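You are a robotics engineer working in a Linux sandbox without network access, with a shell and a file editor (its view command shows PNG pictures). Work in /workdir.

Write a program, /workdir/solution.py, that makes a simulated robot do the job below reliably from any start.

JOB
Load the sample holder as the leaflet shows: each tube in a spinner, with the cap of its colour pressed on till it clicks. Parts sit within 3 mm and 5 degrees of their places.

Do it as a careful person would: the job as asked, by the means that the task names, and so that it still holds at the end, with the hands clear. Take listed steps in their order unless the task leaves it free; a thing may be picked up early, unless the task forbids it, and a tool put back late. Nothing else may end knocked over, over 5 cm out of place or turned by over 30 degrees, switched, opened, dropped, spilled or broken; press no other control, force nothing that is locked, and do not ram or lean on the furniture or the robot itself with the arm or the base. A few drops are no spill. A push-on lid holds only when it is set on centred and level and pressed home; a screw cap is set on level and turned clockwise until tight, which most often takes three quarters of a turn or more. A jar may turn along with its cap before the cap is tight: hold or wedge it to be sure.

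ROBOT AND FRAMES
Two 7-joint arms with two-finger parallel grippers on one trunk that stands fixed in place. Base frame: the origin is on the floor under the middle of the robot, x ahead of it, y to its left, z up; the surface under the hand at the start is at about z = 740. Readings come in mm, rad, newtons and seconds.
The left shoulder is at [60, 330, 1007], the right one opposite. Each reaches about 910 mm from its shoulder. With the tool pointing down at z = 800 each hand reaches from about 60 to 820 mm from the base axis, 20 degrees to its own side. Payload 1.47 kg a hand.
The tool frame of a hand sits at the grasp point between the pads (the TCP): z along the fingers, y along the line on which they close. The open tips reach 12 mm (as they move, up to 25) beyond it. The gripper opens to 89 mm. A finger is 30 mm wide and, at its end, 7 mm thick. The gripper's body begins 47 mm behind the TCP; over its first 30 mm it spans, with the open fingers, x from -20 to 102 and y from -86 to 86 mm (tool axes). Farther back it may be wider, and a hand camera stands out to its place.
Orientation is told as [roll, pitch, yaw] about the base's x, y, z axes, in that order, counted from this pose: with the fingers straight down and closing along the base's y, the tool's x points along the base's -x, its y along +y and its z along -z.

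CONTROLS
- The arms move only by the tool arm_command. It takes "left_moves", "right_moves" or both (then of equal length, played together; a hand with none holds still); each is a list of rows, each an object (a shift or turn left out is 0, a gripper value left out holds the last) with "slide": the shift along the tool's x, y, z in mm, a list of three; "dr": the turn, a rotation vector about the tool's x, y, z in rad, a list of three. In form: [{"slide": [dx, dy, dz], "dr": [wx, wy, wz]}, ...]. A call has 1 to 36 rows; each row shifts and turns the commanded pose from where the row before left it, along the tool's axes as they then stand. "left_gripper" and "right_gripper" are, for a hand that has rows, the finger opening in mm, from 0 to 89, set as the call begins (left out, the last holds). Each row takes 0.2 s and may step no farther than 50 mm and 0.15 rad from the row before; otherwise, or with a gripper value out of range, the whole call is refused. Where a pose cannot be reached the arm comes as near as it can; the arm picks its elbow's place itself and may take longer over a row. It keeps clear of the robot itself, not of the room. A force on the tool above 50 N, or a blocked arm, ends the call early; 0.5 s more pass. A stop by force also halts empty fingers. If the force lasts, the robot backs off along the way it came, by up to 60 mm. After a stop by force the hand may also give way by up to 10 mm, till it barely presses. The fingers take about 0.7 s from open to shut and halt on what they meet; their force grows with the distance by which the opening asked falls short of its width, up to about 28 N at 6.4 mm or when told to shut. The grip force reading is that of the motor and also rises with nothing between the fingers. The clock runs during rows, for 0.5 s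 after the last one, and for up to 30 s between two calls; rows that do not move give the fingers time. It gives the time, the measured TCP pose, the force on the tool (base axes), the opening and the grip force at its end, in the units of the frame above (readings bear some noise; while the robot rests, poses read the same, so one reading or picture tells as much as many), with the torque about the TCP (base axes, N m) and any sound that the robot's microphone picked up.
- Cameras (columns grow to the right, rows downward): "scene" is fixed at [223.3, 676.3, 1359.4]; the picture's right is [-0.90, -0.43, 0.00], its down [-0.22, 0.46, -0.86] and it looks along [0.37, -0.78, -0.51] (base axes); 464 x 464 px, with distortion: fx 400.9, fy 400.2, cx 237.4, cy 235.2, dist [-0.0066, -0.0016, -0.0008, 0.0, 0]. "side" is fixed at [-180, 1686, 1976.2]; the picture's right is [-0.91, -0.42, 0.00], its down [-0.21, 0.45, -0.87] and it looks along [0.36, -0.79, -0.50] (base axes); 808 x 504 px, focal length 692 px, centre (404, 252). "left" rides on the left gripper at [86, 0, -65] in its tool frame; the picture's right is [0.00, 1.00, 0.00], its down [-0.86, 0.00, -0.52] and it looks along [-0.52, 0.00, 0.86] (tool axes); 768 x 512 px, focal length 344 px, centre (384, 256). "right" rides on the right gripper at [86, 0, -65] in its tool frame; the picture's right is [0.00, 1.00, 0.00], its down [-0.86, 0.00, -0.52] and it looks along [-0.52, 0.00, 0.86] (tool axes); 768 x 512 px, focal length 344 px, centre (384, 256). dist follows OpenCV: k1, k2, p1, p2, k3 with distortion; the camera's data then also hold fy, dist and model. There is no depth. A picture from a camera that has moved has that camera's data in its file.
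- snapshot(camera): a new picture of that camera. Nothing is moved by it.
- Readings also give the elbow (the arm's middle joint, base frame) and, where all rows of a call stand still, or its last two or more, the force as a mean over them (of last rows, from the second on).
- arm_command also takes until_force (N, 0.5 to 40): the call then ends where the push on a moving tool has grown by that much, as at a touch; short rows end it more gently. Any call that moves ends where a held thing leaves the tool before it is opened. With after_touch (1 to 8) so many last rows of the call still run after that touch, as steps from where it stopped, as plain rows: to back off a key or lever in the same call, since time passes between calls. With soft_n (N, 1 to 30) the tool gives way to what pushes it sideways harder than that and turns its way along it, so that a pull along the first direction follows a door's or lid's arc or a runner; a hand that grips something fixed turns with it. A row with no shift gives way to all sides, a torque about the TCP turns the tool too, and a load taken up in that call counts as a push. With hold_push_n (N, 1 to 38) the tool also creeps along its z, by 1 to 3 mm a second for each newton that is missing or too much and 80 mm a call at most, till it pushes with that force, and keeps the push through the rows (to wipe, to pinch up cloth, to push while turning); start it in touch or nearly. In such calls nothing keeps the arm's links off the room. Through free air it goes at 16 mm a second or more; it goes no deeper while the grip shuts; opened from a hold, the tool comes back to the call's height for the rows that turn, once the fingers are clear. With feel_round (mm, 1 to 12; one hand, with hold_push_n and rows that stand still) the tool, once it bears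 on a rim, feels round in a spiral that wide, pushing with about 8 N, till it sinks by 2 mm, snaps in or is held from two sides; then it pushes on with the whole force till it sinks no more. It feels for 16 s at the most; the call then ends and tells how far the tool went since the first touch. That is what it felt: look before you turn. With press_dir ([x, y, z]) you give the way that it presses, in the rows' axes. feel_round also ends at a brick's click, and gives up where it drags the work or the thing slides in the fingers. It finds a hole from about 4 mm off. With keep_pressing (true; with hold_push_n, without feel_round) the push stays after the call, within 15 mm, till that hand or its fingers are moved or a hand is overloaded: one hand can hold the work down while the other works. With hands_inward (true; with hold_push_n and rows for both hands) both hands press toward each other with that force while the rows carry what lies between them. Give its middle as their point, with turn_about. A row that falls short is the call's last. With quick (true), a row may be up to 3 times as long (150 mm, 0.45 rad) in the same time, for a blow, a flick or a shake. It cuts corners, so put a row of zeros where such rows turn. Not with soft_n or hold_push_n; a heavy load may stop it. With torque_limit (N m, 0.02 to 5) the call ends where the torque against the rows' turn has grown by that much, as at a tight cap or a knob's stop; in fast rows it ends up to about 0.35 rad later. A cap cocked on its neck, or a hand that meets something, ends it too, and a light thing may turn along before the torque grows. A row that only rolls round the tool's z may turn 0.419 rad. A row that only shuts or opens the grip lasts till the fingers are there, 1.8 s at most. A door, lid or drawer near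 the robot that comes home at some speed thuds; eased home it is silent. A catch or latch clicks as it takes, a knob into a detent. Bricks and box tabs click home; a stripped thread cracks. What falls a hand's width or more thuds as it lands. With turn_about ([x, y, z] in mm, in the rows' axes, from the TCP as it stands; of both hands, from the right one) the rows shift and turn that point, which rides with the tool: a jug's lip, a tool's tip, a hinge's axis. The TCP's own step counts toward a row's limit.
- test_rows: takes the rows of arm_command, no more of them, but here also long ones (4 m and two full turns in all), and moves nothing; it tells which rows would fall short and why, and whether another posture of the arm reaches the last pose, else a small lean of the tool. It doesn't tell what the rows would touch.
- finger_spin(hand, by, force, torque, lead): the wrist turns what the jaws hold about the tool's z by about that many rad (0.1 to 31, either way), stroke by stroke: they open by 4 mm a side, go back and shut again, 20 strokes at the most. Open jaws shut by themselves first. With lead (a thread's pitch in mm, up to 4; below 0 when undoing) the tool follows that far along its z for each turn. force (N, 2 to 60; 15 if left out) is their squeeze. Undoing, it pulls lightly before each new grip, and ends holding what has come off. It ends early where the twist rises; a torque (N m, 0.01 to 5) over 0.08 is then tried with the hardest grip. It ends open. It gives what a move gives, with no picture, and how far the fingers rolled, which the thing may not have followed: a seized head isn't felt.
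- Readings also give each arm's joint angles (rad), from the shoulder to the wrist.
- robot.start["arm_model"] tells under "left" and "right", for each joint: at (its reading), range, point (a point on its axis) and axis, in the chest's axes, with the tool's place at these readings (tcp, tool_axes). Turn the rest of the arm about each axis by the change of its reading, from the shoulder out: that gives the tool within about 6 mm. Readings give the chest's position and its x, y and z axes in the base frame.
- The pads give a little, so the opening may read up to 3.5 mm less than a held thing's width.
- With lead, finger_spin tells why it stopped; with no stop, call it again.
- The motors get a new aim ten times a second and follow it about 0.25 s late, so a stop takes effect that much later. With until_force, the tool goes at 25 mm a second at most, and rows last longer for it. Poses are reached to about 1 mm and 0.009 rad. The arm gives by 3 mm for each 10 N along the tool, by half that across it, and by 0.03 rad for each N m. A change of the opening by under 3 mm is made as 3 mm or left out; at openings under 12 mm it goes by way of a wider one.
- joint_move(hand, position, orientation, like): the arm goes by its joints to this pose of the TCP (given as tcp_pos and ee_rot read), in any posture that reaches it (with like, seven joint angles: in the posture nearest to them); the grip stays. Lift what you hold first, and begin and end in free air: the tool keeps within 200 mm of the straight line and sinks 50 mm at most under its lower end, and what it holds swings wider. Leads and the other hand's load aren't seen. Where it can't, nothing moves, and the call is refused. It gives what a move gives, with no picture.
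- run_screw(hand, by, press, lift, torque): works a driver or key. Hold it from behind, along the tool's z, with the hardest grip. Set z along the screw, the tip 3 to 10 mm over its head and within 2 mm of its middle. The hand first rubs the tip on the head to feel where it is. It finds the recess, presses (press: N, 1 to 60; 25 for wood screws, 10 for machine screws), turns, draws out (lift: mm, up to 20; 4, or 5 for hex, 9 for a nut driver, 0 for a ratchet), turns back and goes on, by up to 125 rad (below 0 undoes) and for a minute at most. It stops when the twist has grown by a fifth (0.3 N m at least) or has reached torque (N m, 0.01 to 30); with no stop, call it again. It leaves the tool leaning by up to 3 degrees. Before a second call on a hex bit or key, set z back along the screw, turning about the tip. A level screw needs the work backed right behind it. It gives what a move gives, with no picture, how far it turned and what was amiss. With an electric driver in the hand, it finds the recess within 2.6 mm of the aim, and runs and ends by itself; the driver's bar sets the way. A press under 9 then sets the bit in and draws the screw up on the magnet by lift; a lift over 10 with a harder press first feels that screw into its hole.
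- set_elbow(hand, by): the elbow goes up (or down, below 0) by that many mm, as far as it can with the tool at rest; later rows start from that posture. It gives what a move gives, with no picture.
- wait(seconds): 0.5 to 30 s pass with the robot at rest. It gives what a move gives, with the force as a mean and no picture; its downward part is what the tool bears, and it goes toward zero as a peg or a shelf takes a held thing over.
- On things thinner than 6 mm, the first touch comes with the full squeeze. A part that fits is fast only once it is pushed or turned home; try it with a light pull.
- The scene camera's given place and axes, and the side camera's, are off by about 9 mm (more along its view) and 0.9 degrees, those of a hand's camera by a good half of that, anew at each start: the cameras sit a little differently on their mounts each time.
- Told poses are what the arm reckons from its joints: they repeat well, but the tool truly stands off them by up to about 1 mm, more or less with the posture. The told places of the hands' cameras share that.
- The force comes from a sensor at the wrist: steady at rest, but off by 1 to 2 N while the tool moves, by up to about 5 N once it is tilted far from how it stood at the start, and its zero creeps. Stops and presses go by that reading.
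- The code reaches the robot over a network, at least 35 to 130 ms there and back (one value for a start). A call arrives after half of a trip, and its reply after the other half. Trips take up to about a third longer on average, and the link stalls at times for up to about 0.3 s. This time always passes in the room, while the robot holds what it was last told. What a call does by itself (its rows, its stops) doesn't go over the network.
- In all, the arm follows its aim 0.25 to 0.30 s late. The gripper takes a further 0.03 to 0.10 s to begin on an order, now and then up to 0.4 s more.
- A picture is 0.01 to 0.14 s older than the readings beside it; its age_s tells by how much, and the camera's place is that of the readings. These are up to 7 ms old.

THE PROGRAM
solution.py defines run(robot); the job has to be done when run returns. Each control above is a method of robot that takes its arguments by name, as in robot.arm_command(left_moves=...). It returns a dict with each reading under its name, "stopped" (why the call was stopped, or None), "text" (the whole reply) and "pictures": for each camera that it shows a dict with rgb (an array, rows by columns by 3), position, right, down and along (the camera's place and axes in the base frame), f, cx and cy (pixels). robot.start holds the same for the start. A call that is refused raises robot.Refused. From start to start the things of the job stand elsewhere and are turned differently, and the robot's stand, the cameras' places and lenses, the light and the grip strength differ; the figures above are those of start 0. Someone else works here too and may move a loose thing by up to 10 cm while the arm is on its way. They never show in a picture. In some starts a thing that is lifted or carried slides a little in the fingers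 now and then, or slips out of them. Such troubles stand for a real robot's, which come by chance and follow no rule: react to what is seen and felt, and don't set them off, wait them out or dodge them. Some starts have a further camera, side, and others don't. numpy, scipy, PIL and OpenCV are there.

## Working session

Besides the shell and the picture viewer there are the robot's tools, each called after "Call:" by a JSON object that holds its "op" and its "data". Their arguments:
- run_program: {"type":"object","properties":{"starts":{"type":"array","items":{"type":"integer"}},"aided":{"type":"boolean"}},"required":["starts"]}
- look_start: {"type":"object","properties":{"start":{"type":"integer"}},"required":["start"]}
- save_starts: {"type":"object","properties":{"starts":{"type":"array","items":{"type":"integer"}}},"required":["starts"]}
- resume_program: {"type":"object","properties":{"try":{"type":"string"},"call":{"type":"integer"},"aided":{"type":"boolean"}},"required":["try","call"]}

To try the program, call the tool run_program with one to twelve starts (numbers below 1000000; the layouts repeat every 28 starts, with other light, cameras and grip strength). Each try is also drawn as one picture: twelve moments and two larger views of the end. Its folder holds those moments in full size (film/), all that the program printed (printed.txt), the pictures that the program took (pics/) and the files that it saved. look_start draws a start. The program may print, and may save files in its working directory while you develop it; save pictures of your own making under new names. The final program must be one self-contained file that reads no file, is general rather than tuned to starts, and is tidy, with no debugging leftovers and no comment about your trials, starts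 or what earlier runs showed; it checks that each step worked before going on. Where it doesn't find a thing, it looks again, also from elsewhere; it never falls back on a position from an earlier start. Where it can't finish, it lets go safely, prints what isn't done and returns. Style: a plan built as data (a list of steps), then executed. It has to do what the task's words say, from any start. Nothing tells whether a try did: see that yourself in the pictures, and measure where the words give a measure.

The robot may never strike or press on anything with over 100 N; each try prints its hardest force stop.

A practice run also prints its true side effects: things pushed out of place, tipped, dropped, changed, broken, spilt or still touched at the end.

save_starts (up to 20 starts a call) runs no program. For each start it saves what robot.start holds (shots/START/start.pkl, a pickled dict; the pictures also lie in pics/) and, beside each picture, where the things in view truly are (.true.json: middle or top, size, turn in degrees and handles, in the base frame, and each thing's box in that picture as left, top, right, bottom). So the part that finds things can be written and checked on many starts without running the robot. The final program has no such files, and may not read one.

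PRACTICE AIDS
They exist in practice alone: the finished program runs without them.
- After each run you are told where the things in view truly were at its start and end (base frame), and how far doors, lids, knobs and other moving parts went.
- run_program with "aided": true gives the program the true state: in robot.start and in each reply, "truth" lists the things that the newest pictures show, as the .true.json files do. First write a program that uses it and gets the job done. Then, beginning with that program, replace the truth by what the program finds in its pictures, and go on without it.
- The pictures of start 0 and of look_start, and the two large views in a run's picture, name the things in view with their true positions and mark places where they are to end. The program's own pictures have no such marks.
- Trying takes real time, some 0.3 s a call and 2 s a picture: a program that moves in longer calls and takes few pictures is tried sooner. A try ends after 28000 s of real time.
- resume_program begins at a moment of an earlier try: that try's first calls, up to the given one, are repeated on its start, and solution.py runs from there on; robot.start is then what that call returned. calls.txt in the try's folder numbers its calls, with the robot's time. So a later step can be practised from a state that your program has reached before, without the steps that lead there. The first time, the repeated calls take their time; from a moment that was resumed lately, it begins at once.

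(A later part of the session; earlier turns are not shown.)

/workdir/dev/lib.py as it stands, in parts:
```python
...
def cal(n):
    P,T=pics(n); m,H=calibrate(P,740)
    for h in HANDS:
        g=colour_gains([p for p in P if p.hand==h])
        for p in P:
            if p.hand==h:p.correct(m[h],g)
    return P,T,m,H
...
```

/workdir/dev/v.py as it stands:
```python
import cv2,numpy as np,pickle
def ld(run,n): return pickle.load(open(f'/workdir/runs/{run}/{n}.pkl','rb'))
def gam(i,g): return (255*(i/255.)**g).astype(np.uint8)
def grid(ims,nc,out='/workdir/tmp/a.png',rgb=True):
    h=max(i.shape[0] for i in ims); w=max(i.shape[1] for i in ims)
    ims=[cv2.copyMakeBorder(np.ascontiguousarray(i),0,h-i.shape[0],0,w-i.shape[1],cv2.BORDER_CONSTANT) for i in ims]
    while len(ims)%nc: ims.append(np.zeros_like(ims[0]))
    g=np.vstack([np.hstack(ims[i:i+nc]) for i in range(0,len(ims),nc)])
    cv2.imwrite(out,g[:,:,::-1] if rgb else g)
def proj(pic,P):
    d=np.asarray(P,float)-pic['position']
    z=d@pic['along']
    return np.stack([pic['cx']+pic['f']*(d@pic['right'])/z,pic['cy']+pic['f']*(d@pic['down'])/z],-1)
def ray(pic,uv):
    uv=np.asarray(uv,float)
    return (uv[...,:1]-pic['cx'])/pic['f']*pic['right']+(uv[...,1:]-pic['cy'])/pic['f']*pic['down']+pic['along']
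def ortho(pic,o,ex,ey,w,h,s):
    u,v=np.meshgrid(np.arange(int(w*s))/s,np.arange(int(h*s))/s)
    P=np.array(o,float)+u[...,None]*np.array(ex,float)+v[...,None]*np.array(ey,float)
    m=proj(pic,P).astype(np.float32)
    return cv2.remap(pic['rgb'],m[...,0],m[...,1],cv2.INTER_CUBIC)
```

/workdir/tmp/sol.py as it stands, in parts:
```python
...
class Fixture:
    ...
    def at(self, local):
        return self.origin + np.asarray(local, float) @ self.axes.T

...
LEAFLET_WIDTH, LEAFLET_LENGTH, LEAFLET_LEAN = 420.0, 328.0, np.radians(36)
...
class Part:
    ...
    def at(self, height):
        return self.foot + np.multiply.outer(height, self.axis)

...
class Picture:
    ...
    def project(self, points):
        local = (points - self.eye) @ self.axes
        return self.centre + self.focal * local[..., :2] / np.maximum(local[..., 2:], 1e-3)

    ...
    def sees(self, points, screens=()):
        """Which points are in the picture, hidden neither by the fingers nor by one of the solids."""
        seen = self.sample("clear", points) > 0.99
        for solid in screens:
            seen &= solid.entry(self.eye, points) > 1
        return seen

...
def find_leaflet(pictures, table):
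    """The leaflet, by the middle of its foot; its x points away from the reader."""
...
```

```bash
cd /workdir && cat src/30_kin.py src/40_plan.py
```

```text
class Kinematics:
    """One arm's forward and inverse kinematics, for many postures at once."""

    TWISTS = (0.0, -0.35, 0.35, -0.8, 0.8)
    LEAST_BEND = 0.72

    def __init__(self, start, hand):
        model = start["arm_model"][hand]
        chest = np.array(start["chest axes"], float).T
        origin = np.array(start["chest position"], float)
        self.rest = np.array(model["at"], float)
        self.limits = np.array(model["range"], float)
        self.points = np.array(model["point"], float) @ chest.T + origin
        self.axes = unit(np.array(model["axis"], float) @ chest.T)
        self.tcp = chest @ np.array(model["tcp"], float) + origin
        self.tool = Rotation.from_matrix(chest @ np.array(model["tool_axes"], float).T).as_matrix()
        self.shoulder = self.points[1]

    def forward(self, postures):
        """TCP, tool axes, joint points and joint axes of each posture."""
        postures = np.atleast_2d(postures)
        rot = np.tile(np.eye(3), (len(postures), 1, 1))
        shift = np.zeros((len(postures), 3))
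        points, axes = [], []
        for point, axis, change in zip(self.points, self.axes, (postures - self.rest).T):
            points.append(rot @ point + shift)
            axes.append(rot @ axis)
            rot = rot @ turn(change[:, None] * axis)
            shift = points[-1] - rot @ point
        return rot @ self.tcp + shift, rot @ self.tool, np.stack(points, 1), np.stack(axes, 1)

    def follow(self, postures, pos, rot, keep_twist=False, rounds=8):
        """The postures that the least joint motion leads to, and whether each reaches its pose."""
        postures = np.array(np.atleast_2d(postures), float)
        for _ in range(rounds):
            tcp, tool, points, axes = self.forward(postures)
            error = np.hstack([(pos - tcp) / 300, turn_between(tool, rot)])
            rates = np.concatenate([np.cross(axes, tcp[:, None] - points) / 300, axes], 2)
            if keep_twist:
                rates[:, 2] = 0
            normal = np.swapaxes(rates, 1, 2) @ rates + 3e-4 * np.eye(6)
            step = (rates @ np.linalg.solve(normal, error[..., None]))[..., 0]
            postures += step / np.maximum(1, np.abs(step).max(1, keepdims=True) / 0.4)
        return postures, np.linalg.norm(error, axis=1) < 3e-3

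    def solve(self, pos, rot):
        """Postures [pose, twist, joint] for the poses, and which of them are usable."""
        pos, rot = np.atleast_2d(pos), np.reshape(rot, (-1, 3, 3))
        count = len(self.TWISTS)
        pos, rot = np.repeat(pos, count, 0), np.repeat(rot, count, 0)
        seeds = np.tile([0.0, 0.4, 0.0, 1.7, 0.0, 0.9, 0.0], (len(pos), 1))
        seeds[:, 2] = np.tile(self.TWISTS, len(pos) // count)
        reach = pos - 220 * rot[:, :, 2] - self.shoulder
        seeds[:, 0] = np.arctan2(reach[:, 1], reach[:, 0]) * self.axes[0, 2] - 0.6 * seeds[:, 2]
        _, tool, _, axes = self.forward(seeds)
        offset = Rotation.from_matrix(rot @ np.swapaxes(tool, 1, 2)).as_quat()
        seeds[:, 6] = 2 * np.arctan2((offset[:, :3] * axes[:, 6]).sum(1), offset[:, 3])
        postures, reached = self.follow(seeds, pos, rot, keep_twist=True, rounds=18)
        postures[:, 6] = (postures[:, 6] + np.pi) % (2 * np.pi) - np.pi
        return postures.reshape(-1, count, 7), (reached & self.usable(postures)).reshape(-1, count)

    def usable(self, postures, spare=0.1):
        """Within the joint ranges, neither stretched out nor with the wrist folded over."""
        inside = (postures > self.limits[:, 0] + spare) & (postures < self.limits[:, 1] - spare)
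        return (inside.all(-1) & (postures[..., 3] > self.LEAST_BEND) & (postures[..., 3] < 2.85)
                & (postures[..., 5] > 0.15) & (np.abs(postures[..., 4]) < 1.9))

    @staticmethod
    def strain(postures):
        """How awkward a posture is; zero for an easy one."""
        q = np.moveaxis(postures, -1, 0)
        return (0.6 * np.abs(q[2]) + 4 * np.maximum(0, 1.1 - q[3]) + 4 * np.maximum(0, 0.55 - q[5])
                + 0.3 * np.abs(q[4]) + 4 * np.maximum(0, np.abs(q[6]) - 2.7))


def side_of(hand):
    return 1 if hand == "left" else -1


def carried_spheres(held):
    """Spheres that fill a part."""
    return np.array([(*held.at(height), radius) for radius, low, high in BODIES[held.kind]
                     for height in np.linspace(low + 0.8 * radius, high - 0.8 * radius, int((high - low) / radius) + 1)])


def hand_spheres(gap, held=None):
    """Fingers, palm with some room to spare, and the held part, in the tool frame."""
    return np.vstack([finger_spheres(gap), PALM_SPHERES + [0, 0, 0, 5]] + ([carried_spheres(held)] if held else []))


def placed(spheres, pos, rot):
    """Centres [pose, sphere] and radii of tool-frame spheres at the poses."""
    return pos[:, None] + spheres[:, :3] @ np.swapaxes(rot, 1, 2), spheres[:, 3]


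def arm_spheres(kinematics, postures):
    """Centres [posture, sphere] and radii that fill the arm from the shoulder to the wrist."""
    _, tool, points, axes = kinematics.forward(postures)
    outward = np.sign(kinematics.shoulder[1])
    elbow, wrist = points[:, 3], points[:, 5]
    bulge = elbow + 85 * outward * axes[:, 3]
    centres = [(points[:, 1] + elbow) / 2, elbow, bulge, 0.7 * bulge + 0.3 * wrist, 0.35 * bulge + 0.65 * wrist,
               wrist + 35 * axes[:, 5], wrist - 35 * axes[:, 5], points[:, 6] - 60 * tool[:, :, 2],
               points[:, 6] - 110 * tool[:, :, 2]]
    return np.stack(centres, 1), np.array([65, 62, 58, 60, 60, 62, 62, 58, 58.0])


def clearances(centres, radii, solids, far=25.0):
    """Room [pose, solid] between the spheres and each solid, counted up to far."""
    room = np.full((len(centres), len(solids)), far)
    low, high = ((centres + sign * (radii[:, None] + far)) for sign in (-1, 1))
    lows, highs = low.min(1), high.max(1)
    for column, solid in enumerate(solids):
        size = np.abs(solid.axes) @ solid.half
        near = ((lows < solid.centre + size) & (highs > solid.centre - size)).all(1)
        if near.any():
            close = ((low[near].min(0) < solid.centre + size) & (high[near].max(0) > solid.centre - size)).all(1)
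            distances = solid.distance(centres[near][:, close]) - radii[close]
            room[near, column] = distances.min(1, initial=far)
    return room


def crowding(room):
    """The cost of coming that close to things; infinite for a collision."""
    cost = (np.maximum(0, 9 - room) / 6) ** 2 + 3 * np.maximum(0, 1.5 - room)
    return np.where(room.min(-1) > -1, cost.sum(-1), np.inf)


def aligned(part, pos, rot):
    """The part as seen from the tool frame."""
    return replace(part, foot=(part.foot - pos) @ rot, axis=part.axis @ rot)


@dataclass
class Stop:
    """A tool pose at which the fingers shut or open, and the hovering pose from which it is reached."""

    pos: np.ndarray
    rot: np.ndarray
    lift: np.ndarray
    posture: np.ndarray


@dataclass
class Carry:
    """One hand's way of taking a part and leaving it as result."""

    cost: float
    hand: str
    width: float
    pick: Stop
    place: Stop
    result: Part


class Planner:
    """Chooses grips and paths that keep hand, arm and held part clear of what the scene holds."""

    PLAY = 8.0                  # by which the fingers open wider than the part
    YAWS = np.arange(-180, 180, 15)
    PITCHES = (-45, -35, -25, -15, 0, 15, 25, 35, 45, 55)
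    LOADING_PITCHES = (-46, 1)  # at which the hand's camera sees past the held part
    CAP_TURN = 70               # a cap that is turned this far tips over by itself
    PAD_HEIGHT = {"spinner": 31.0, "tube": 155.0, "cap": 2.0}
    GRIP_POINT = {"spinner": 41.0, "tube": 164.0, "cap": 7.5}
    HOVER = 60.0

    def __init__(self, start):
        self.kinematics = {hand: Kinematics(start, hand) for hand in HANDS}
        self.parked = {}
        for hand, kinematics in self.kinematics.items():
            pos, rot = np.array([300, 330 * side_of(hand), TABLE_HEIGHT + 320]), tool_axes(30 * side_of(hand), 0)
            self.parked[hand] = Stop(pos, rot, np.zeros(3), kinematics.solve(pos, rot)[0][0, 0])

    def surroundings(self, scene, hand):
        """Table, right wall, trunk, the neighbouring station and the other arm where it waits."""
        room = Fixture(scene.table * UP, np.eye(3))
        other = HANDS[1 - HANDS.index(hand)]
        waiting = self.parked[other]
        centres, radii = arm_spheres(self.kinematics[other], waiting.posture)
        return [room.box([150, -2000, -500], [2000, 2000, 0]), room.box([-900, scene.wall - 500, -900], [2000, scene.wall, 2000]),
                room.box([-300, -170, -900], [130, 170, 2000]), room.box([450, 400, 0], [2000, 2000, 130]),
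                room.box([800, 400, 0], [2000, 2000, 300]), Solid(waiting.pos + 100 * UP, np.eye(3), np.full(3, 130.0), True),
                *(Solid(centre, np.eye(3), np.full(3, radius + 20), True) for centre, radius in zip(centres[0], radii))]

    def grips(self, part):
        """Tool poses around the part with their cost, for each width at which it can be gripped."""
        if abs(part.axis[2]) > 0.9:
            low = part.foot[2] + self.PAD_HEIGHT[part.kind] if part.axis[2] > 0 else part.at(part.length)[2] + 2
            ways = [(2 * part.radius, self.YAWS, part.at(self.GRIP_POINT[part.kind]), low, 0.0)]
        else:
            heading = np.degrees(np.arctan2(part.axis[1], part.axis[0]))
            point = part.at(self.GRIP_POINT[part.kind])
            low = point[2] - min(part.radius - 1.5, 8)
            ways = [(2 * part.radius, heading + np.array([0, 180]), point, low, 0.0)]
            if part.kind != "tube":
                ways.append((part.length, heading + np.array([90, 270]), part.middle, low, 2.0))
        for width, yaws, point, low, cost in ways:
            yaw, pitch, offset = np.array(list(itertools.product(yaws, self.PITCHES, (0, -5, 5, -9, 9)))).T
            rot, tip = tool_axes(yaw, pitch), finger_tip(width)
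            pos = point - (rot @ np.stack([offset, 0 * offset, 0 * offset + tip - 15], -1)[..., None])[..., 0]
            pos[:, 2] = low - tip * rot[:, 2, 2] + 15 * np.abs(rot[:, 2, 0])
            bite = self.bite(part, pos, rot, tip)
            keep = bite >= 5
            cost = cost + np.abs(offset) / 9 + np.abs(pitch + 12) / 50 + np.maximum(0, min(18, 0.7 * part.length) - bite) / 4
            yield width, pos[keep], rot[keep], cost[keep]

    @staticmethod
    def bite(part, pos, rot, tip):
        """Over what length the pads bear on the part's thickest section."""
        line = (part.at(np.arange(BODIES[part.kind][-1][1] + 0.5, part.length)) - pos[:, None]) @ rot
        return ((np.abs(line[..., 0]) < 15) & (line[..., 2] < tip) & (line[..., 2] > tip - 40)).sum(1)

    def hand_cost(self, pos, rot, lift, gap, solids):
        """The cost of moving the open hand in a straight line between each pose and its hovering pose."""
        spheres = hand_spheres(gap)
        room = clearances(*placed(spheres, pos, rot), solids)
        for share in (1, 0.2, 0.45, 0.7):
            free = room.min(1) > -1
            room[free] = np.minimum(room[free], clearances(*placed(spheres, (pos + share * lift)[free], rot[free]), solids))
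        return crowding(room)

    def arm_cost(self, hand, pos, rot, lift, solids):
        """The cost of the best posture for each hovering pose from which the arm gets down to the pose."""
        kinematics = self.kinematics[hand]
        upper, usable = kinematics.solve(pos + lift, rot)
        poses = np.nonzero(usable)[0]
        lower, reached = kinematics.follow(upper[usable], pos[poses], rot[poses])
        room = np.minimum(*(clearances(*arm_spheres(kinematics, postures), solids) for postures in (upper[usable], lower)))
        cost = np.full(usable.shape, np.inf)
        cost[usable] = np.where(reached & kinematics.usable(lower) & (room.min(1) > 0),
                                np.maximum(kinematics.strain(upper[usable]), kinematics.strain(lower)) + 0.3 * crowding(room), np.inf)
        return cost.min(1), upper[np.arange(len(pos)), cost.argmin(1)]

    def stops(self, hand, pos, rot, lift, cost, solids):
        """The reachable ones of these poses with their whole cost, the cheapest first."""
        keep = np.isfinite(cost)
        if not keep.any():
            return []
        pos, rot, lift = pos[keep], rot[keep], np.broadcast_to(lift, pos.shape)[keep]
        strain, postures = self.arm_cost(hand, pos, rot, lift, solids)
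        cost = cost[keep] + strain
        return [(cost[i], Stop(pos[i], rot[i], lift[i], postures[i])) for i in np.argsort(cost) if np.isfinite(cost[i])]

    def picks(self, part, scene, solids):
        """For each hand and width, the ways to take the part and lift it out from between its neighbours."""
        spheres = carried_spheres(part)
        resting = clearances(spheres[None, :, :3], spheres[:, 3], solids)
        for width, pos, rot, cost in self.grips(part):
            lift = np.tile(self.HOVER * UP, (len(pos), 1))
            if resting.min() > -4 and part.kind != "tube":
                lift = np.vstack([lift, self.HOVER * unit(0.3 * UP - rot[:, :, 2])])
                pos, rot, cost = np.vstack([pos, pos]), np.vstack([rot, rot]), np.concatenate([cost, cost + 0.2])
            for share in (0.1, 0.3, 0.6, 1):
                room = clearances(spheres[:, :3] + share * lift[:, None], spheres[:, 3], solids)
                cost = cost + np.maximum(0, np.minimum(resting, 3) - room).sum(1) / 2
            cost = cost + self.hand_cost(pos, rot, lift, width + self.PLAY, solids)
            pitch = np.round(pitch_of(rot))
            rank = np.zeros(len(cost))
            for value in np.unique(pitch):
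                rank[pitch == value] = cost[pitch == value].argsort().argsort()
            cost[rank > 70] = np.inf
            for hand in HANDS:
                around = self.surroundings(scene, hand)
                total = cost + np.where(np.isfinite(self.hand_cost(pos, rot, lift, width + self.PLAY, around)), 0, np.inf)
                yield hand, width, self.stops(hand, pos, rot, lift, total, solids + around)

    def places(self, hand, width, part, pick, result, lift, scene, solids):
        """The ways to leave the part, gripped as in pick, as result turned to any heading, the cheapest first."""
        spins = level_frame(np.radians(self.YAWS)[:, None])
        tipping = turn(np.arctan2(np.cross(part.axis, result.axis) @ pick.rot[:, 1], part.axis @ result.axis) * pick.rot[:, 1])
        rot = spins @ tipping @ pick.rot
        pos = result.middle + spins @ tipping @ (pick.pos - part.middle)
        lift = np.tile(lift * UP, (len(pos), 1))
        cost = self.hand_cost(pos, rot, lift, width + self.PLAY, solids) + 0.1 * np.linalg.norm(turn_between(pick.rot, rot), axis=1)
        if abs(result.axis[2]) < 0.7:
            cost += 1 + (spins @ result.axis)[:, 0]
        return self.stops(hand, pos, rot, lift, cost, solids + self.surroundings(scene, hand))

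    def best_carry(self, part, scene, solids, outcomes):
        """The cheapest carry; outcomes(hand, pick) lists what a pick can lead to, as (cost, result, lift)."""
        options = [(cost + extra, hand, width, pick, result, lift)
                   for hand, width, picks in self.picks(part, scene, solids)
                   for cost, pick in picks for extra, result, lift in outcomes(hand, pick)]
        best, tried = None, Counter()
        for cost, hand, width, pick, result, lift in sorted(options, key=lambda option: option[0]):
            if best and cost >= best.cost:
                break
            sort = (hand, width, round(pitch_of(pick.rot)), round(result.tilt / 10), *np.round(result.middle[:2]))
            tried[sort] += 1
            if tried[sort] > 1:
                continue
            for more, place in self.places(hand, width, part, pick, result, lift, scene, solids)[:1]:
                if not best or cost + more < best.cost:
                    left = aligned(part, pick.pos, pick.rot).moved(place.pos, place.rot)
                    best = Carry(cost + more, hand, width, pick, place, left)
        return best

    def loading(self, part, home, scene, solids):
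        """How to bring the part straight to its home, or None."""
        def outcomes(hand, pick):
            across = abs(part.axis @ pick.rot[:, 1]) < 0.3
            pitch = np.degrees(np.arctan2(part.axis @ pick.rot[:, 0], -part.axis @ pick.rot[:, 2]))
            lift = max(MOUTH_HEIGHT[part.kind] - HOME_HEIGHT[part.kind] + LOOK_HEIGHT, 45)
            return [(0.0, home, lift)] if across and self.LOADING_PITCHES[0] < pitch < self.LOADING_PITCHES[1] else []

        return self.best_carry(part, scene, solids, outcomes) if part.tilt < 20 or part.kind == "tube" else None

    def free_spot(self, hand, part, scene):
        """Where there is most room on the table in front of this hand."""
        grid = table_grid(scene.table, 15, (400, -300), (560, 300)).reshape(-1, 3)
        room = clearances(grid[:, None] + 10 * UP, np.zeros(1), scene.solids(without=[part]), far=110).min(1)
        return grid[np.argmax(room - 0.15 * np.linalg.norm(grid[:, :2] - [470, 130 * side_of(hand)], axis=1))]

    def staging(self, part, scene):
        """How to set the part down on the free table, nearer to upright if that can be done, or None."""
        spots = {hand: self.free_spot(hand, part, scene) for hand in HANDS}

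        def outcomes(hand, pick):
            across = pick.rot[:, 1]
            swing = np.radians(self.CAP_TURN if part.kind == "cap" else 90)
            options = []
            for angle in (0, -swing, swing):
                tipping = turn(angle * across)
                axis, rot = tipping @ part.axis, tipping @ pick.rot
                if angle and (axis[2] < part.axis[2] + 0.4 or abs(pitch_of(rot)) > 62):
                    continue
                result = replace(part, foot=spots[hand] - part.length / 2 * axis, axis=axis)
                foot = min(solid.centre[2] - solid.half[2] * abs(axis[2]) - solid.half[0] * np.hypot(*axis[:2])
                           for solid in result.solids())
                pad = (result.middle + tipping @ (pick.pos - part.middle) + 25 * rot[:, 2])[2] - 15 * abs(rot[2, 0])
                fall = max(0, foot - pad + 1.5)
                if fall < 9:
                    idle = 6 * (part.tilt > 20 and not angle)
                    options.append((idle + fall / 3, result.moved((scene.table - foot + fall) * UP), self.HOVER))
            return options

        return self.best_carry(part, scene, scene.solids(without=[part]), outcomes)

    def route(self, hand, start, goal, spheres, solids):
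        """Postures from start to goal between which the joints can move evenly without touching anything."""
        kinematics = self.kinematics[hand]
        ends = np.array([start, goal])
        tcp, tool, _, _ = kinematics.forward(ends)
        nodes = [start, goal]
        for posture, pos, rot in zip(ends, tcp, tool):
            back = unit(np.append(np.array([330, 200 * side_of(hand)]) - pos[:2], 0))
            spots = np.array([pos + up * UP + pull * back for up in (0, 50, 110, 190) for pull in (0, 70, 170)][1:])
            postures, reached = kinematics.follow(np.tile(posture, (len(spots), 1)), spots, rot, keep_twist=True, rounds=14)
            nodes += list(postures[reached & kinematics.usable(postures, spare=0.03)])

        def room_at(postures):
            pos, rot, _, _ = kinematics.forward(postures)
            return pos, np.minimum(clearances(*placed(spheres, pos, rot), solids).min(1),
                                   clearances(*arm_spheres(kinematics, postures), solids).min(1) + 25)

        def is_free(a, b):
            count = int(np.abs((b - a) * [1, 1, 1, 1, 0.5, 0.5, 0.25]).max() / 0.02) + 3
            pos, room = room_at(np.linspace(a, b, count))
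            needed = (end_room - 3 + 0.15 * np.linalg.norm(pos[:, None] - tcp, axis=2)).min(1)
            return (room > np.minimum(needed, 22)).all()

        end_room = room_at(ends)[1]
        queue, done = [(0.0, [0])], set()
        while queue:
            cost, path = heapq.heappop(queue)
            if path[-1] in done or (len(path) > 1 and not is_free(nodes[path[-2]], nodes[path[-1]])):
                continue
            if path[-1] == 1:
                return [nodes[index] for index in path]
            done.add(path[-1])
            for index in set(range(len(nodes))) - done:
                step = np.linalg.norm(nodes[index] - nodes[path[-1]]) + 0.3
                heapq.heappush(queue, (cost + step, path + [index]))
        raise Setback(f"no clear path for the {hand} arm")
```

```bash
cd /workdir && cat dev/lib.py dev/t5.py dev/t8.py dev/base.py dev/e5.py dev/e6.py; ls runs; cat tmp/truth.py
```

```text
import sys,time; sys.path.insert(0,'/workdir/tmp'); sys.path.insert(0,'/workdir/dev')
from sol import *
from sv import survey,ALL,grid,gam,pickle
np.set_printoptions(precision=2,suppress=True,linewidth=200)
def pics(n):
    out=[];T={}
    for x in survey(n):
        h=x['hand'];r=x['read']
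        out.append(Picture(x['pic'],h,np.array(r[h+'_tcp_pos']),Rotation.from_euler('xyz',r[h+'_ee_rot']).as_matrix()@TOOL_DOWN,r[h+'_finger_gap']))
        for t in x['truth']: T[(t['name'],tuple(t['centre']))]=t
    return out,list(T.values())
def cal(n):
    P,T=pics(n); m,H=calibrate(P,740)
    for h in HANDS:
        g=colour_gains([p for p in P if p.hand==h])
        for p in P:
            if p.hand==h:p.correct(m[h],g)
    return P,T,m,H
def overlay(p,parts,S=5,pad=12,centre=None,size=None,screens=()):
    pts=np.vstack([q.outline(p.eye)[0] for q in parts]); uv=p.project(pts)
    lo=np.maximum(uv.min(0)-pad,0).astype(int); hi=np.minimum(uv.max(0)+pad,[767,511]).astype(int)
    im=cv2.resize(gam(p.rgb[lo[1]:hi[1],lo[0]:hi[0]].astype(np.uint8),.7),None,fx=S,fy=S,interpolation=cv2.INTER_CUBIC)
    for u,s in zip((uv-lo+.5)*S-.5,p.sees(pts,screens)): cv2.circle(im,(round(u[0]),round(u[1])),1,(255,0,255) if s else (0,255,255),-1)
    return im
from lib import *
from multiprocessing import Pool
def one(n):
    o=[]
    P,T,m,H=cal(n); t=time.time(); H.origin[2]=740
    S=Scene(740,H,find_leaflet(P,740),find_plate(P,740,BOARD_HALF),find_plate(P,740,RACK_HALF),find_wall(P,740))
    S.order=read_leaflet(P,S.leaflet)
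    yaw=lambda f: np.degrees(np.arctan2(f.axes[1,0],f.axes[0,0]))
    s=f'{n} wall {S.wall} leaf {S.leaflet.origin[:2]} {yaw(S.leaflet):.1f} {"".join(c[0] for c in S.order or [])}'
    for nm,f in (('spinner board',S.board),('tube holder',S.rack)):
        tt=[x for x in T if x['name']==nm][0]; s+=f' | {f.origin[:2]-tt["centre"][:2]} {(yaw(f)-tt["yaw"])%360:.1f}'
    o.append(s+' %.1fs'%(time.time()-t)); t=time.time(); fl=S.floors(); sc=S.solids()
    good=[]
    for kind,cols in (('tube',COLOURS),('spinner',['tan']),('cap',COLOURS)):
        for c in cols:
            F=find_parts(kind,c,P,fl,sc); nm={'spinner':'spinner','tube':c+' sample tube','cap':c+' cap'}[kind]
            if len(F)!=(4 if kind=='spinner' else 1): o.append(f'   COUNT {nm} {[(f.middle,f.score) for f in F]}')
            for f in F:
                tt=min([x for x in T if x['name']==nm],key=lambda x:np.linalg.norm(f.middle-x['centre']))
                e=f.middle-tt['centre']; sh=np.array(opening_shade(f,P,sc)) if kind=='cap' else ''
                S.loose.append(f)
                if tt['tilt']!=0 or f.tilt>5 or abs(e).max()>2.2 or f.score<.36: o.append(f'   {nm} {tt["centre"]} e{e} tilt {tt["tilt"]} {f.tilt:.0f} ax {f.axis[:2]} s{f.score:.2f} {sh}')
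                elif kind=='cap': good.append(f'{sh[1]:.2f}/{f.rivals[0][0]-f.rivals[1][0]:.2f}')
            sc=S.solids()
    pickle.dump(S,open(f'/workdir/tmp/scene{n}.pkl','wb'))
    o.append(f'   upright caps {good} %.1fs'%(time.time()-t))
    return '\n'.join(o)
with Pool(2) as p:
    for r in p.imap(one,[int(a) for a in sys.argv[1:]] or ALL): print(r)
from lib import *
from multiprocessing import Pool
yawof=lambda R: np.degrees(np.arctan2(-R[0,1],R[1,1]))
def show(c):
    if not c: return 'NONE'
    return f'{c.hand[0]} {c.cost:.1f} w{c.width:.0f} y{yawof(c.pick.rot):.0f} p{pitch_of(c.pick.rot):.0f} -> y{yawof(c.place.rot):.0f} p{pitch_of(c.place.rot):.0f}'
def one(n):
    S=pickle.load(open(f'/workdir/tmp/scene{n}.pkl','rb')); st=pickle.load(open(f'/workdir/shots/{n}/start.pkl','rb'))
    PL=Planner(st); o=[f'== {n}']
    for p in list(S.loose):
        t=time.time()
        slot=0 if p.kind=='spinner' else S.order.index(p.colour)
        others=[S.home(k,i) for k in {'spinner':['spinner'],'tube':['spinner','tube'],'cap':['spinner','tube','cap']}[p.kind] for i in range(4) if (k,i)!=(p.kind,slot)]
        if p.kind=='tube': others+=[q for q in S.loose if q.kind=='tube' and q.foot[0]>p.foot[0]+5]
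        if p.kind=='spinner': others+=[q for q in S.loose if q.kind=='tube']
        sol=S.fixtures()+[s for q in others for s in q.solids()]
        c=PL.loading(p,S.home(p.kind,slot),S,sol); s=f' {p} {p.middle[:2].round()} t{p.tilt:.0f} {show(c)}'
        if not c or c.cost>6: c=PL.staging(p,S); s+=f' STAGE {show(c)} '+(f'{c.result.middle.round()} {c.result.tilt:.0f}' if c else '')
        o.append(s+' %.1fs'%(time.time()-t))
    return '\n'.join(o)
if __name__=='__main__':
  with Pool(2) as p:
    for r in p.imap(one,[int(a) for a in sys.argv[1:]] or ALL): print(r)
import numpy as np, time, pickle
from scipy.spatial.transform import Rotation as Rot
R0=np.diag([-1.,1.,-1.])
np.set_printoptions(precision=2,suppress=True,linewidth=200)
def ori(yaw=0,pitch=0,roll=0):
    "yaw about base z after pitch/roll, degrees"
    return Rot.from_euler('xyz',[roll,pitch,yaw],degrees=True).as_matrix()@R0
class Bot:
    def __init__(s,robot):
        s.r=robot; s.last=robot.start; s.n=0
    def pose(s,h):
        return np.array(s.last[h+'_tcp_pos'],float), Rot.from_euler('xyz',s.last[h+'_ee_rot']).as_matrix()@R0
    def rows(s,p,R,p1,R1,step=45,astep=0.14):
        rv=Rot.from_matrix(R.T@R1).as_rotvec()
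        n=max(1,int(np.ceil(max(np.linalg.norm(p1-p)/step,np.linalg.norm(rv)/astep))))
        out=[];Rk=R
        for k in range(n):
            out.append({'slide':[float(v) for v in Rk.T@((p1-p)/n)],'dr':[float(v) for v in rv/n]})
            Rk=Rk@Rot.from_rotvec(rv/n).as_matrix()
        return out
    def cmd(s,h,rows,grip=None,**kw):
        for i in range(0,len(rows),36):
            a={h+'_moves':rows[i:i+36]}
            if grip is not None:a[h+'_gripper']=grip
            s.last=s.r.arm_command(**a,**kw)
        return s.last
    def go(s,h,p1,R1=None,grip=None,step=45,**kw):
        p,R=s.pose(h); p1=np.array(p1,float)
        if R1 is None:R1=R
        r=s.cmd(h,s.rows(p,R,p1,R1,step),grip,**kw)
        p,R=s.pose(h)
        print(h,'go',p1,'err',p-p1,np.degrees(Rot.from_matrix(R@R1.T).as_rotvec()),'F',r[h+'_ft_force'],'gap',r[h+'_finger_gap'],r[h+'_grip_force'],'stop',r['stopped'],'t',r['time_s'],'pics',list(r.get('pictures',{})))
        return r
    def grip(s,h,g,n=4):
        r=s.cmd(h,[{}]*n,g)
        print(h,'grip',g,r[h+'_finger_gap'],r[h+'_grip_force'],r[h+'_ft_force'])
        return r
    def snap(s,c,name=None):
        r=s.r.snapshot(camera=c)
        pic=r['pictures'][c]
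        if name:
            pickle.dump({'pic':pic,'read':{k:v for k,v in s.last.items() if k!='pictures'},'truth':r.get('truth')},open(name+'.pkl','wb'))
        return pic
def jm(b,h,p,R):
    k=Kinematics(b.r.start,h); q,ok=k.solve(p,R); q=q[0];ok=ok[0]
    if not ok.any(): print('NO IK',h,p); return
    q=q[np.argmin(k.strain(q)+100*~ok)]
    e=Rot.from_matrix(R@R0.T).as_euler('xyz')
    b.last=b.r.joint_move(hand=h,position=[float(v) for v in p],orientation=[float(v) for v in e],like=[float(v) for v in q])
    print('jm',h,np.round(p,1),np.array(b.last[h+'_tcp_pos'])-p,q,np.array(b.last[h+'_joint angles'])-q,b.last['stopped'])
def look(cam,target,up=(0,0,1)):
    cam=np.array(cam,float); a=np.array(target,float)-cam; a/=np.linalg.norm(a)
    d=np.array(up,float); d=d-a*(a@d); d/=np.linalg.norm(d)
    r=np.cross(d,a)
    C=np.array([[0,1,0],[-.8554,0,-.518],[-.518,0,.8554]]).T
    C[:,1]=np.cross(C[:,2],C[:,0])
    R=np.c_[r,d,a]@C.T
    return cam-R@np.array([86,0,-65.]),R
def line(b,h,p1,R1=None,step=30):
    k=Kinematics(b.r.start,h); p,R=b.pose(h); q=np.array(b.last[h+'_joint angles']); d=k.forward(q)[0][0]-p
    if R1 is None:R1=R
    for t in np.linspace(0,1,6)[1:]: q,ok=k.follow(q,d+p+t*(p1-p),turn(t*turn_between(R,R1))@R)
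    b.cmd(h,b.rows(p,R,p1,R1,step)); print('  line',np.round(p1-p),'err',b.pose(h)[0]-p1,'dq',np.array(b.last[h+'_joint angles'])-q[0],b.last['stopped'] or '')
def fine(b,h,p1):
    E=[]
    for i in range(4):
        p,R=b.pose(h); e=p1-p; E.append(np.round(e,1).tolist())
        if np.abs(e[:2]).max()<.3 and abs(e[2])<.6: break
        b.cmd(h,[{'slide':list(R.T@e*.7)}])
    print('  fine',E)
def down(b,h,d,step,f,**kw):
    p,R=b.pose(h); n=int(np.ceil(d/step))
    r=b.cmd(h,b.rows(p,R,p-[0,0,d],R,step+1e-6),until_force=f,**kw)
    print('  down',d,f,np.array(r[h+'_tcp_pos'])-p,r[h+'_ft_force'],(r['stopped'] or '')[:70],{k:v for k,v in r.items() if k not in b.r.start and 'joints' not in k and 'stopped' not in k and 'mean' not in k})
    return r
def press(b,h,n,**kw):
    p,R=b.pose(h)
    r=b.cmd(h,[{}]*n,press_dir=list(R.T@-UP),**kw)
    print('  press',kw,np.array(r[h+'_tcp_pos'])-p,r[h+'_ft_force'],(r['stopped'] or ''),{k:v for k,v in r.items() if k not in b.r.start and 'joints' not in k and 'stopped' not in k and 'mean' not in k})
    return r
def run(robot):
    b=Bot(robot); Z=UP
    b.go('left',[400,300,1080],ori())
    h='right'; R=ori(0,-10); off=R@np.array([0,0,10.])
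    s=np.array([512,-102,783.])
    jm(b,h,s-off+80*Z,R); b.grip(h,45); line(b,h,s-off); fine(b,h,s-off); b.grip(h,15,5)
    line(b,h,s-off+110*Z)
    t=np.array([644.5,-38,815+43.])
    line(b,h,t-off+25*Z,R); line(b,h,t-off+4*Z); fine(b,h,t-off+3*Z)
    down(b,h,32,4,4); press(b,h,15,hold_push_n=8,feel_round=3)
    b.grip(h,40); line(b,h,t-off+60*Z,R)
    jm(b,h,np.array([450,-150,1000]),ori())
    h='left'; R=ori(0,-25); off=R@np.array([0,0,10.]); s=np.array([632.3,261,915.])
    jm(b,h,s-off+60*Z,R); b.grip(h,30); line(b,h,s-off); fine(b,h,s-off); b.grip(h,0,5)
    line(b,h,s-off+130*Z); t=np.array([644.5,-38,844+163.])
    line(b,h,t-off+30*Z,R); line(b,h,t-off+5*Z);fine(b,h,t-off+4*Z)
    down(b,h,110,5,6)
    b.grip(h,30); line(b,h,b.pose(h)[0]+60*Z)
    p,R=look([540,165,960],[644,-38,915]); jm(b,h,p,R)
    h='right'; R=ori(0,-10); off=R@np.array([2,0,20.]); s=np.array([457,-243,750.5])
    jm(b,h,s-off+80*Z,R); b.grip(h,35); line(b,h,s-off); fine(b,h,s-off); b.grip(h,0,5); b.snap(h,'k0')
    line(b,h,s-off+40*Z); line(b,h,s-off+230*Z+[80,100,0])
    t=np.array([644.5,-38,930+10.5])
    line(b,h,t-off+20*Z,R); line(b,h,t-off+4*Z); fine(b,h,t-off+3*Z); b.snap(h,'k1'); b.snap('left','k1l')
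    for f in (3,6,10,15,20):
        r=down(b,h,14,1,f); print('   z',b.pose(h)[0]-t+off)
        if 'click' in r['text']: break
    b.snap('left','k2l')
    b.grip(h,30); line(b,h,b.pose(h)[0]+60*Z); b.snap('left','k3l')
import pickle
def run(robot):
    last=robot.start
    K={h:Kinematics(robot.start,h) for h in HANDS}
    def jm(h,x,y,z,yaw,p):
        sg=1 if h=='left' else -1
        P=np.array([x,sg*y,z],float);R=tool_axes(sg*yaw,p)
        q,ok=K[h].solve(P,R)
        e=Rotation.from_matrix(R@TOOL_DOWN).as_euler('xyz')
        r=robot.joint_move(hand=h,position=P.tolist(),orientation=e.tolist(),like=q[0,0].tolist())
        return r
    park=(300,330,1060,30,0)
    out=[]
    jm('left',*park)
    for h in ('right','left'):
        for v in [(430,200,1040,10,0),(510,70,1010,0,-5),(570,30,1030,90,0),(500,200,1040,180,30),(640,250,1040,180,32),(660,50,1040,180,38),(580,170,1030,270,0)]:
            r=jm(h,*v)
            s=robot.snapshot(camera=h)
            pic=dict(s['pictures'][h]); pic['rgb']=cv2.imencode('.png',pic['rgb'])[1]
            out.append(dict(hand=h,pic=pic,read={k:v for k,v in r.items() if k!='pictures'},truth=s.get('truth')))
        jm(h,450,220,1050,150,10)
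        jm(h,*park)
    pickle.dump(out,open('survey.pkl','wb'))
002_start1
004_start0
005_start0
006_start0
007_start0
008_start0
009_start0
010_start0
010_start14
011_start1
011_start10
011_start2
011_start20
011_start21
011_start25
011_start27
011_start3
011_start6
011_start9
import json,glob,sys
def truth(s):
    T={}
    for f in sorted(glob.glob(f'shots/{s}/pics/*.true.json')):
        for t in json.load(open(f))['things']:
            T[(t['name'],tuple(t['centre']))]=t
    return T
if __name__=='__main__':
    for s in sys.argv[1:]:
        print('start',s)
        for k,t in sorted(truth(s).items()):
            print('  ',t['name'],t['centre'],t['size'],t['yaw'],t['tilt'],t['foot_top_z'], {a:b for a,b in t.items() if a not in('name','centre','size','yaw','tilt','foot_top_z','box')})
```

View /workdir/start0/pics/000_scene.png

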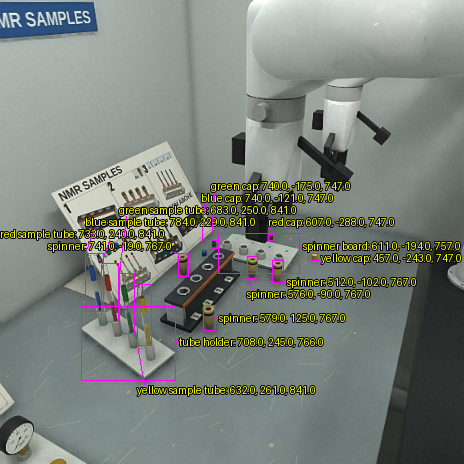

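```bash
cd /workdir && cat dev/sv.py; python3 - <<'E'
import sys; sys.path.insert(0,'dev'); sys.path.insert(0,'tmp')
from lib import *
P,T,m,H=cal(0)
L=find_leaflet(P,740)
across, up = np.meshgrid(np.arange(LEAFLET_WIDTH / 2, -LEAFLET_WIDTH / 2, -.4), np.arange(LEAFLET_LENGTH,0,-.4))
sheet = L.at(np.stack([up * np.sin(LEAFLET_LEAN), across, up * np.cos(LEAFLET_LEAN)], -1))
best=max(P,key=lambda p:p.sees(sheet).mean()/np.linalg.norm(p.eye-L.at([90,0,130]))**.5)
uv=best.project(sheet).astype(np.float32)
im=cv2.remap(best.rgb.astype(np.uint8),uv[...,0],uv[...,1],cv2.INTER_CUBIC)
cv2.imwrite('tmp/a.png',im[...,::-1])
E
python3 tmp/truth.py 27 | cut -c1-120; cat runs/009_start0/calls.txt | head -50; ls runs/009_start0
```

```text
from v import *
import glob
def survey(n):
    d=pickle.load(open(glob.glob(f'/workdir/runs/01[01]_start{n}/survey.pkl')[0],'rb'))
    for x in d: x['pic']['rgb']=cv2.imdecode(x['pic']['rgb'],1)
    return d
ALL=[0,14,3,9,10,21,25,27,1,2,6,20]
start 27
   blue cap [557.0, -270.0, 747.0] [15.0, 15.0, 15.0] -15.0 89 [737.0, 758.0] {}
   blue sample tube [746.0, 275.0, 841.0] [10.0, 10.0, 178.0] -83.0 0 [752.0, 930.0] {}
   green cap [582.0, -91.0, 747.0] [15.0, 15.0, 15.0] -114.0 0 [740.0, 755.0] {}
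   green sample tube [643.0, 261.0, 841.0] [10.0, 10.0, 178.0] -83.0 0 [752.0, 930.0] {}
   red cap [698.0, -13.0, 747.0] [15.0, 15.0, 15.0] 91.0 0 [740.0, 755.0] {}
   red sample tube [694.0, 268.0, 841.0] [10.0, 10.0, 178.0] -83.0 0 [752.0, 930.0] {}
   spinner [606.0, 70.0, 779.0] [25.0, 25.0, 55.0] 135.0 0 [752.0, 807.0] {}
   spinner [713.0, -20.0, 767.0] [25.0, 25.0, 55.0] 132.0 0 [740.0, 795.0] {}
   spinner [726.0, 100.0, 767.0] [25.0, 25.0, 55.0] -128.0 0 [740.0, 795.0] {}
   spinner [746.0, -94.0, 753.0] [25.0, 25.0, 55.0] 153.0 90 [736.0, 769.0] {}
   spinner board [622.0, -179.0, 757.0] [120.0, 210.0, 34.0] -90.0 0 [740.0, 774.0] {}
   tube holder [668.0, 265.0, 766.0] [80.0, 210.0, 52.0] -83.0 0 [740.0, 792.0] {}
   yellow cap [641.0, -288.0, 747.0] [15.0, 15.0, 15.0] 33.0 0 [740.0, 755.0] {}
   yellow sample tube [591.0, 255.0, 841.0] [10.0, 10.0, 178.0] -83.0 0 [752.0, 930.0] {}
1 1.2 s arm_command
2 2.8 s joint_move
3 4.5 s arm_command
4 5.7 s arm_command
5 7.5 s arm_command
6 8.9 s arm_command
7 10.8 s arm_command
8 11.7 s arm_command
9 12.5 s arm_command
10 13.3 s arm_command
11 14.1 s arm_command
12 14.9 s arm_command
13 16.6 s arm_command
14 34.8 s arm_command
15 36.8 s arm_command
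16 38.1 s arm_command
17 39.7 s joint_move
18 41.5 s joint_move
19 43.3 s arm_command
20 44.5 s arm_command
21 45.3 s arm_command
22 46.1 s arm_command
23 46.9 s arm_command
24 47.7 s arm_command
25 49.5 s arm_command
26 51.1 s arm_command
27 53.7 s arm_command
28 54.7 s arm_command
29 59.6 s arm_command
30 61.4 s arm_command
31 62.5 s arm_command
32 67.5 s joint_move
33 69.1 s joint_move
34 70.5 s arm_command
35 71.7 s arm_command
36 73.5 s arm_command
37 73.6 s snapshot
38 74.6 s arm_command
39 77.0 s arm_command
40 78.8 s arm_command
41 79.6 s arm_command
42 80.4 s arm_command
43 81.2 s arm_command
44 82.0 s arm_command
45 82.8 s arm_command
46 82.8 s snapshot
47 82.9 s snapshot
48 86.3 s arm_command
49 88.5 s arm_command
50 91.1 s arm_command
calls.txt
film
film.png
k0.pkl
k1.pkl
k1l.pkl
k2l.pkl
k3l.pkl
pics
printed.txt
solution.py
```

View /workdir/tmp/a.png

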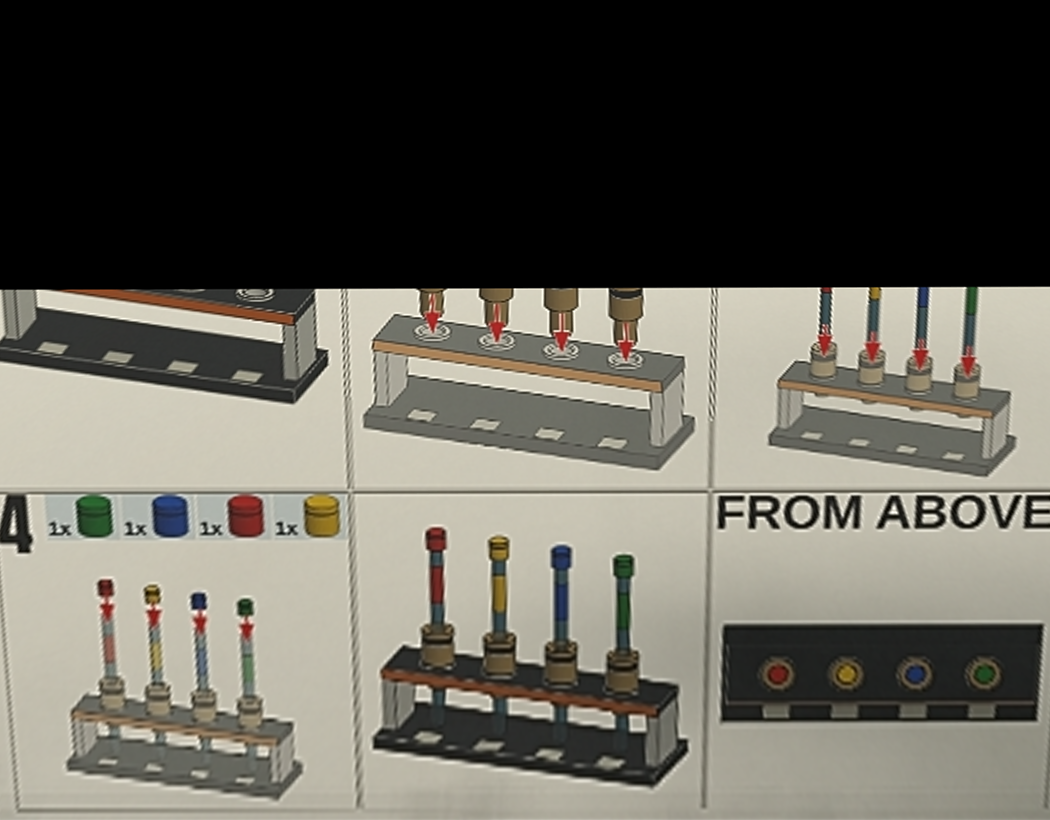

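```bash
cd /workdir && cat runs/009_start0/printed.txt | cut -c1-330 | grep -E "down|press|grip"; python3 - <<'E'
import pickle
s=pickle.load(open('/workdir/shots/3/start.pkl','rb'))
print({k:v for k,v in s.items() if k not in('pictures','arm_model','text')})
print(s['text'][:1500])
E
```

```text
right grip 45 44.9 0.0 [0.0, -0.3, 0.1]
right grip 15 24.8 24.8 [0.4, -0.1, 0.8]
  down 32 4 [  1.   -0.1 -14.5] [0.7, 0.3, -0.4] stopped in row 6 (right hand): the force on the tool changed by as muc {}
  press {'hold_push_n': 8, 'feel_round': 3} [  0.5   0.3 -12.9] [-1.4, -2.5, 9.6]  {'the right tool went since the first touch': [0.5, 0.2, -0.1]}
right grip 40 39.6 0.1 [0.0, -0.1, 0.1]
left grip 30 29.7 0.1 [0.9, -0.4, 0.3]
left grip 0 9.6 27.7 [1.0, -0.4, 0.4]
  down 110 6 [  0.8  -0.5 -95.4] [1.0, -0.2, 1.1] stopped in row 22 (left hand): the force on the tool changed by as muc {}
left grip 30 29.7 0.1 [1.1, -0.4, 0.4]
right grip 35 34.3 0.0 [-0.1, -0.2, 0.0]
right grip 0 14.9 27.8 [0.1, -0.2, 0.1]
  down 14 3 [  0.5  -0.5 -13.3] [-0.2, -0.1, 2.5]  {}
  down 14 6 [0.1 0.3 0.1] [0.0, 0.0, 1.2] stopped in row 8 (right hand): the force on the tool changed by as muc {}
  down 14 10 [ 0.1 -0.3 -0.1] [-0.1, 0.0, 1.6] stopped in row 11 (right hand): the force on the tool changed by as mu {}
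  down 14 15 [ 0.8  0.6 -1.5] [0.0, 0.0, 15.1]  {'heard': 'snap'}
  down 14 20 [ 2.3  1.2 -4.2] [-0.2, -0.5, 25.6]  {}
right grip 30 29.7 0.0 [0.0, 0.0, 0.0]
{'stopped': None, 'time_s': 0.0, 'left_tcp_pos': [446.0, 673.2, 986.7], 'left_ee_rot': [0.002, 0.002, 0.0], 'left_ft_force': [0.0, 0.0, 0.0], 'left_ft_torque': [0.0, 0.0, 0.0], 'left_finger_gap': 89.0, 'left_grip_force': 0.1, 'left_joint angles': [-0.476, 0.148, -0.267, 1.81, 0.04, 1.189, 2.386], 'left_elbow': [137.2, 384.9, 1289.1], 'right_tcp_pos': [414.4, -205.9, 1045.4], 'right_ee_rot': [0.0, 0.0, 0.0], 'right_ft_force': [0.0, 0.0, 0.0], 'right_ft_torque': [0.0, 0.0, 0.0], 'right_finger_gap': 89.0, 'right_grip_force': 0.1, 'right_joint angles': [0.36, -0.353, -0.019, 2.168, -0.007, 1.325, -2.8], 'right_elbow': [12.0, -349.2, 1300.0], 'chest position': [0.2, -0.1, 1006.9], 'chest axes': [[1.0, 0.0, 0.0], [0.0, 1.0, 0.0], [0.0, 0.0, 1.0]]}
time_s: 0.0
left_tcp_pos: [446.0, 673.2, 986.7]
left_ee_rot: [0.002, 0.002, 0.0]
left_ft_force: [0.0, 0.0, 0.0]
left_ft_torque: [0.0, 0.0, 0.0]
left_finger_gap: 89.0
left_grip_force: 0.1
left_joint angles: [-0.476, 0.148, -0.267, 1.81, 0.04, 1.189, 2.386]
left_elbow: [137.2, 384.9, 1289.1]
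right_tcp_pos: [414.4, -205.9, 1045.4]
right_ee_rot: [0.0, 0.0, 0.0]
right_ft_force: [0.0, 0.0, 0.0]
right_ft_torque: [0.0, 0.0, 0.0]
right_finger_gap: 89.0
right_grip_force: 0.1
right_joint angles: [0.36, -0.353, -0.019, 2.168, -0.007, 1.325, -2.8]
right_elbow: [12.0, -349.2, 1300.0]
chest position: [0.2, -0.1, 1006.9]
chest axes: [[1.0, 0.0, 0.0], [0.0, 1.0, 0.0], [0.0, 0.0, 1.0]]
```

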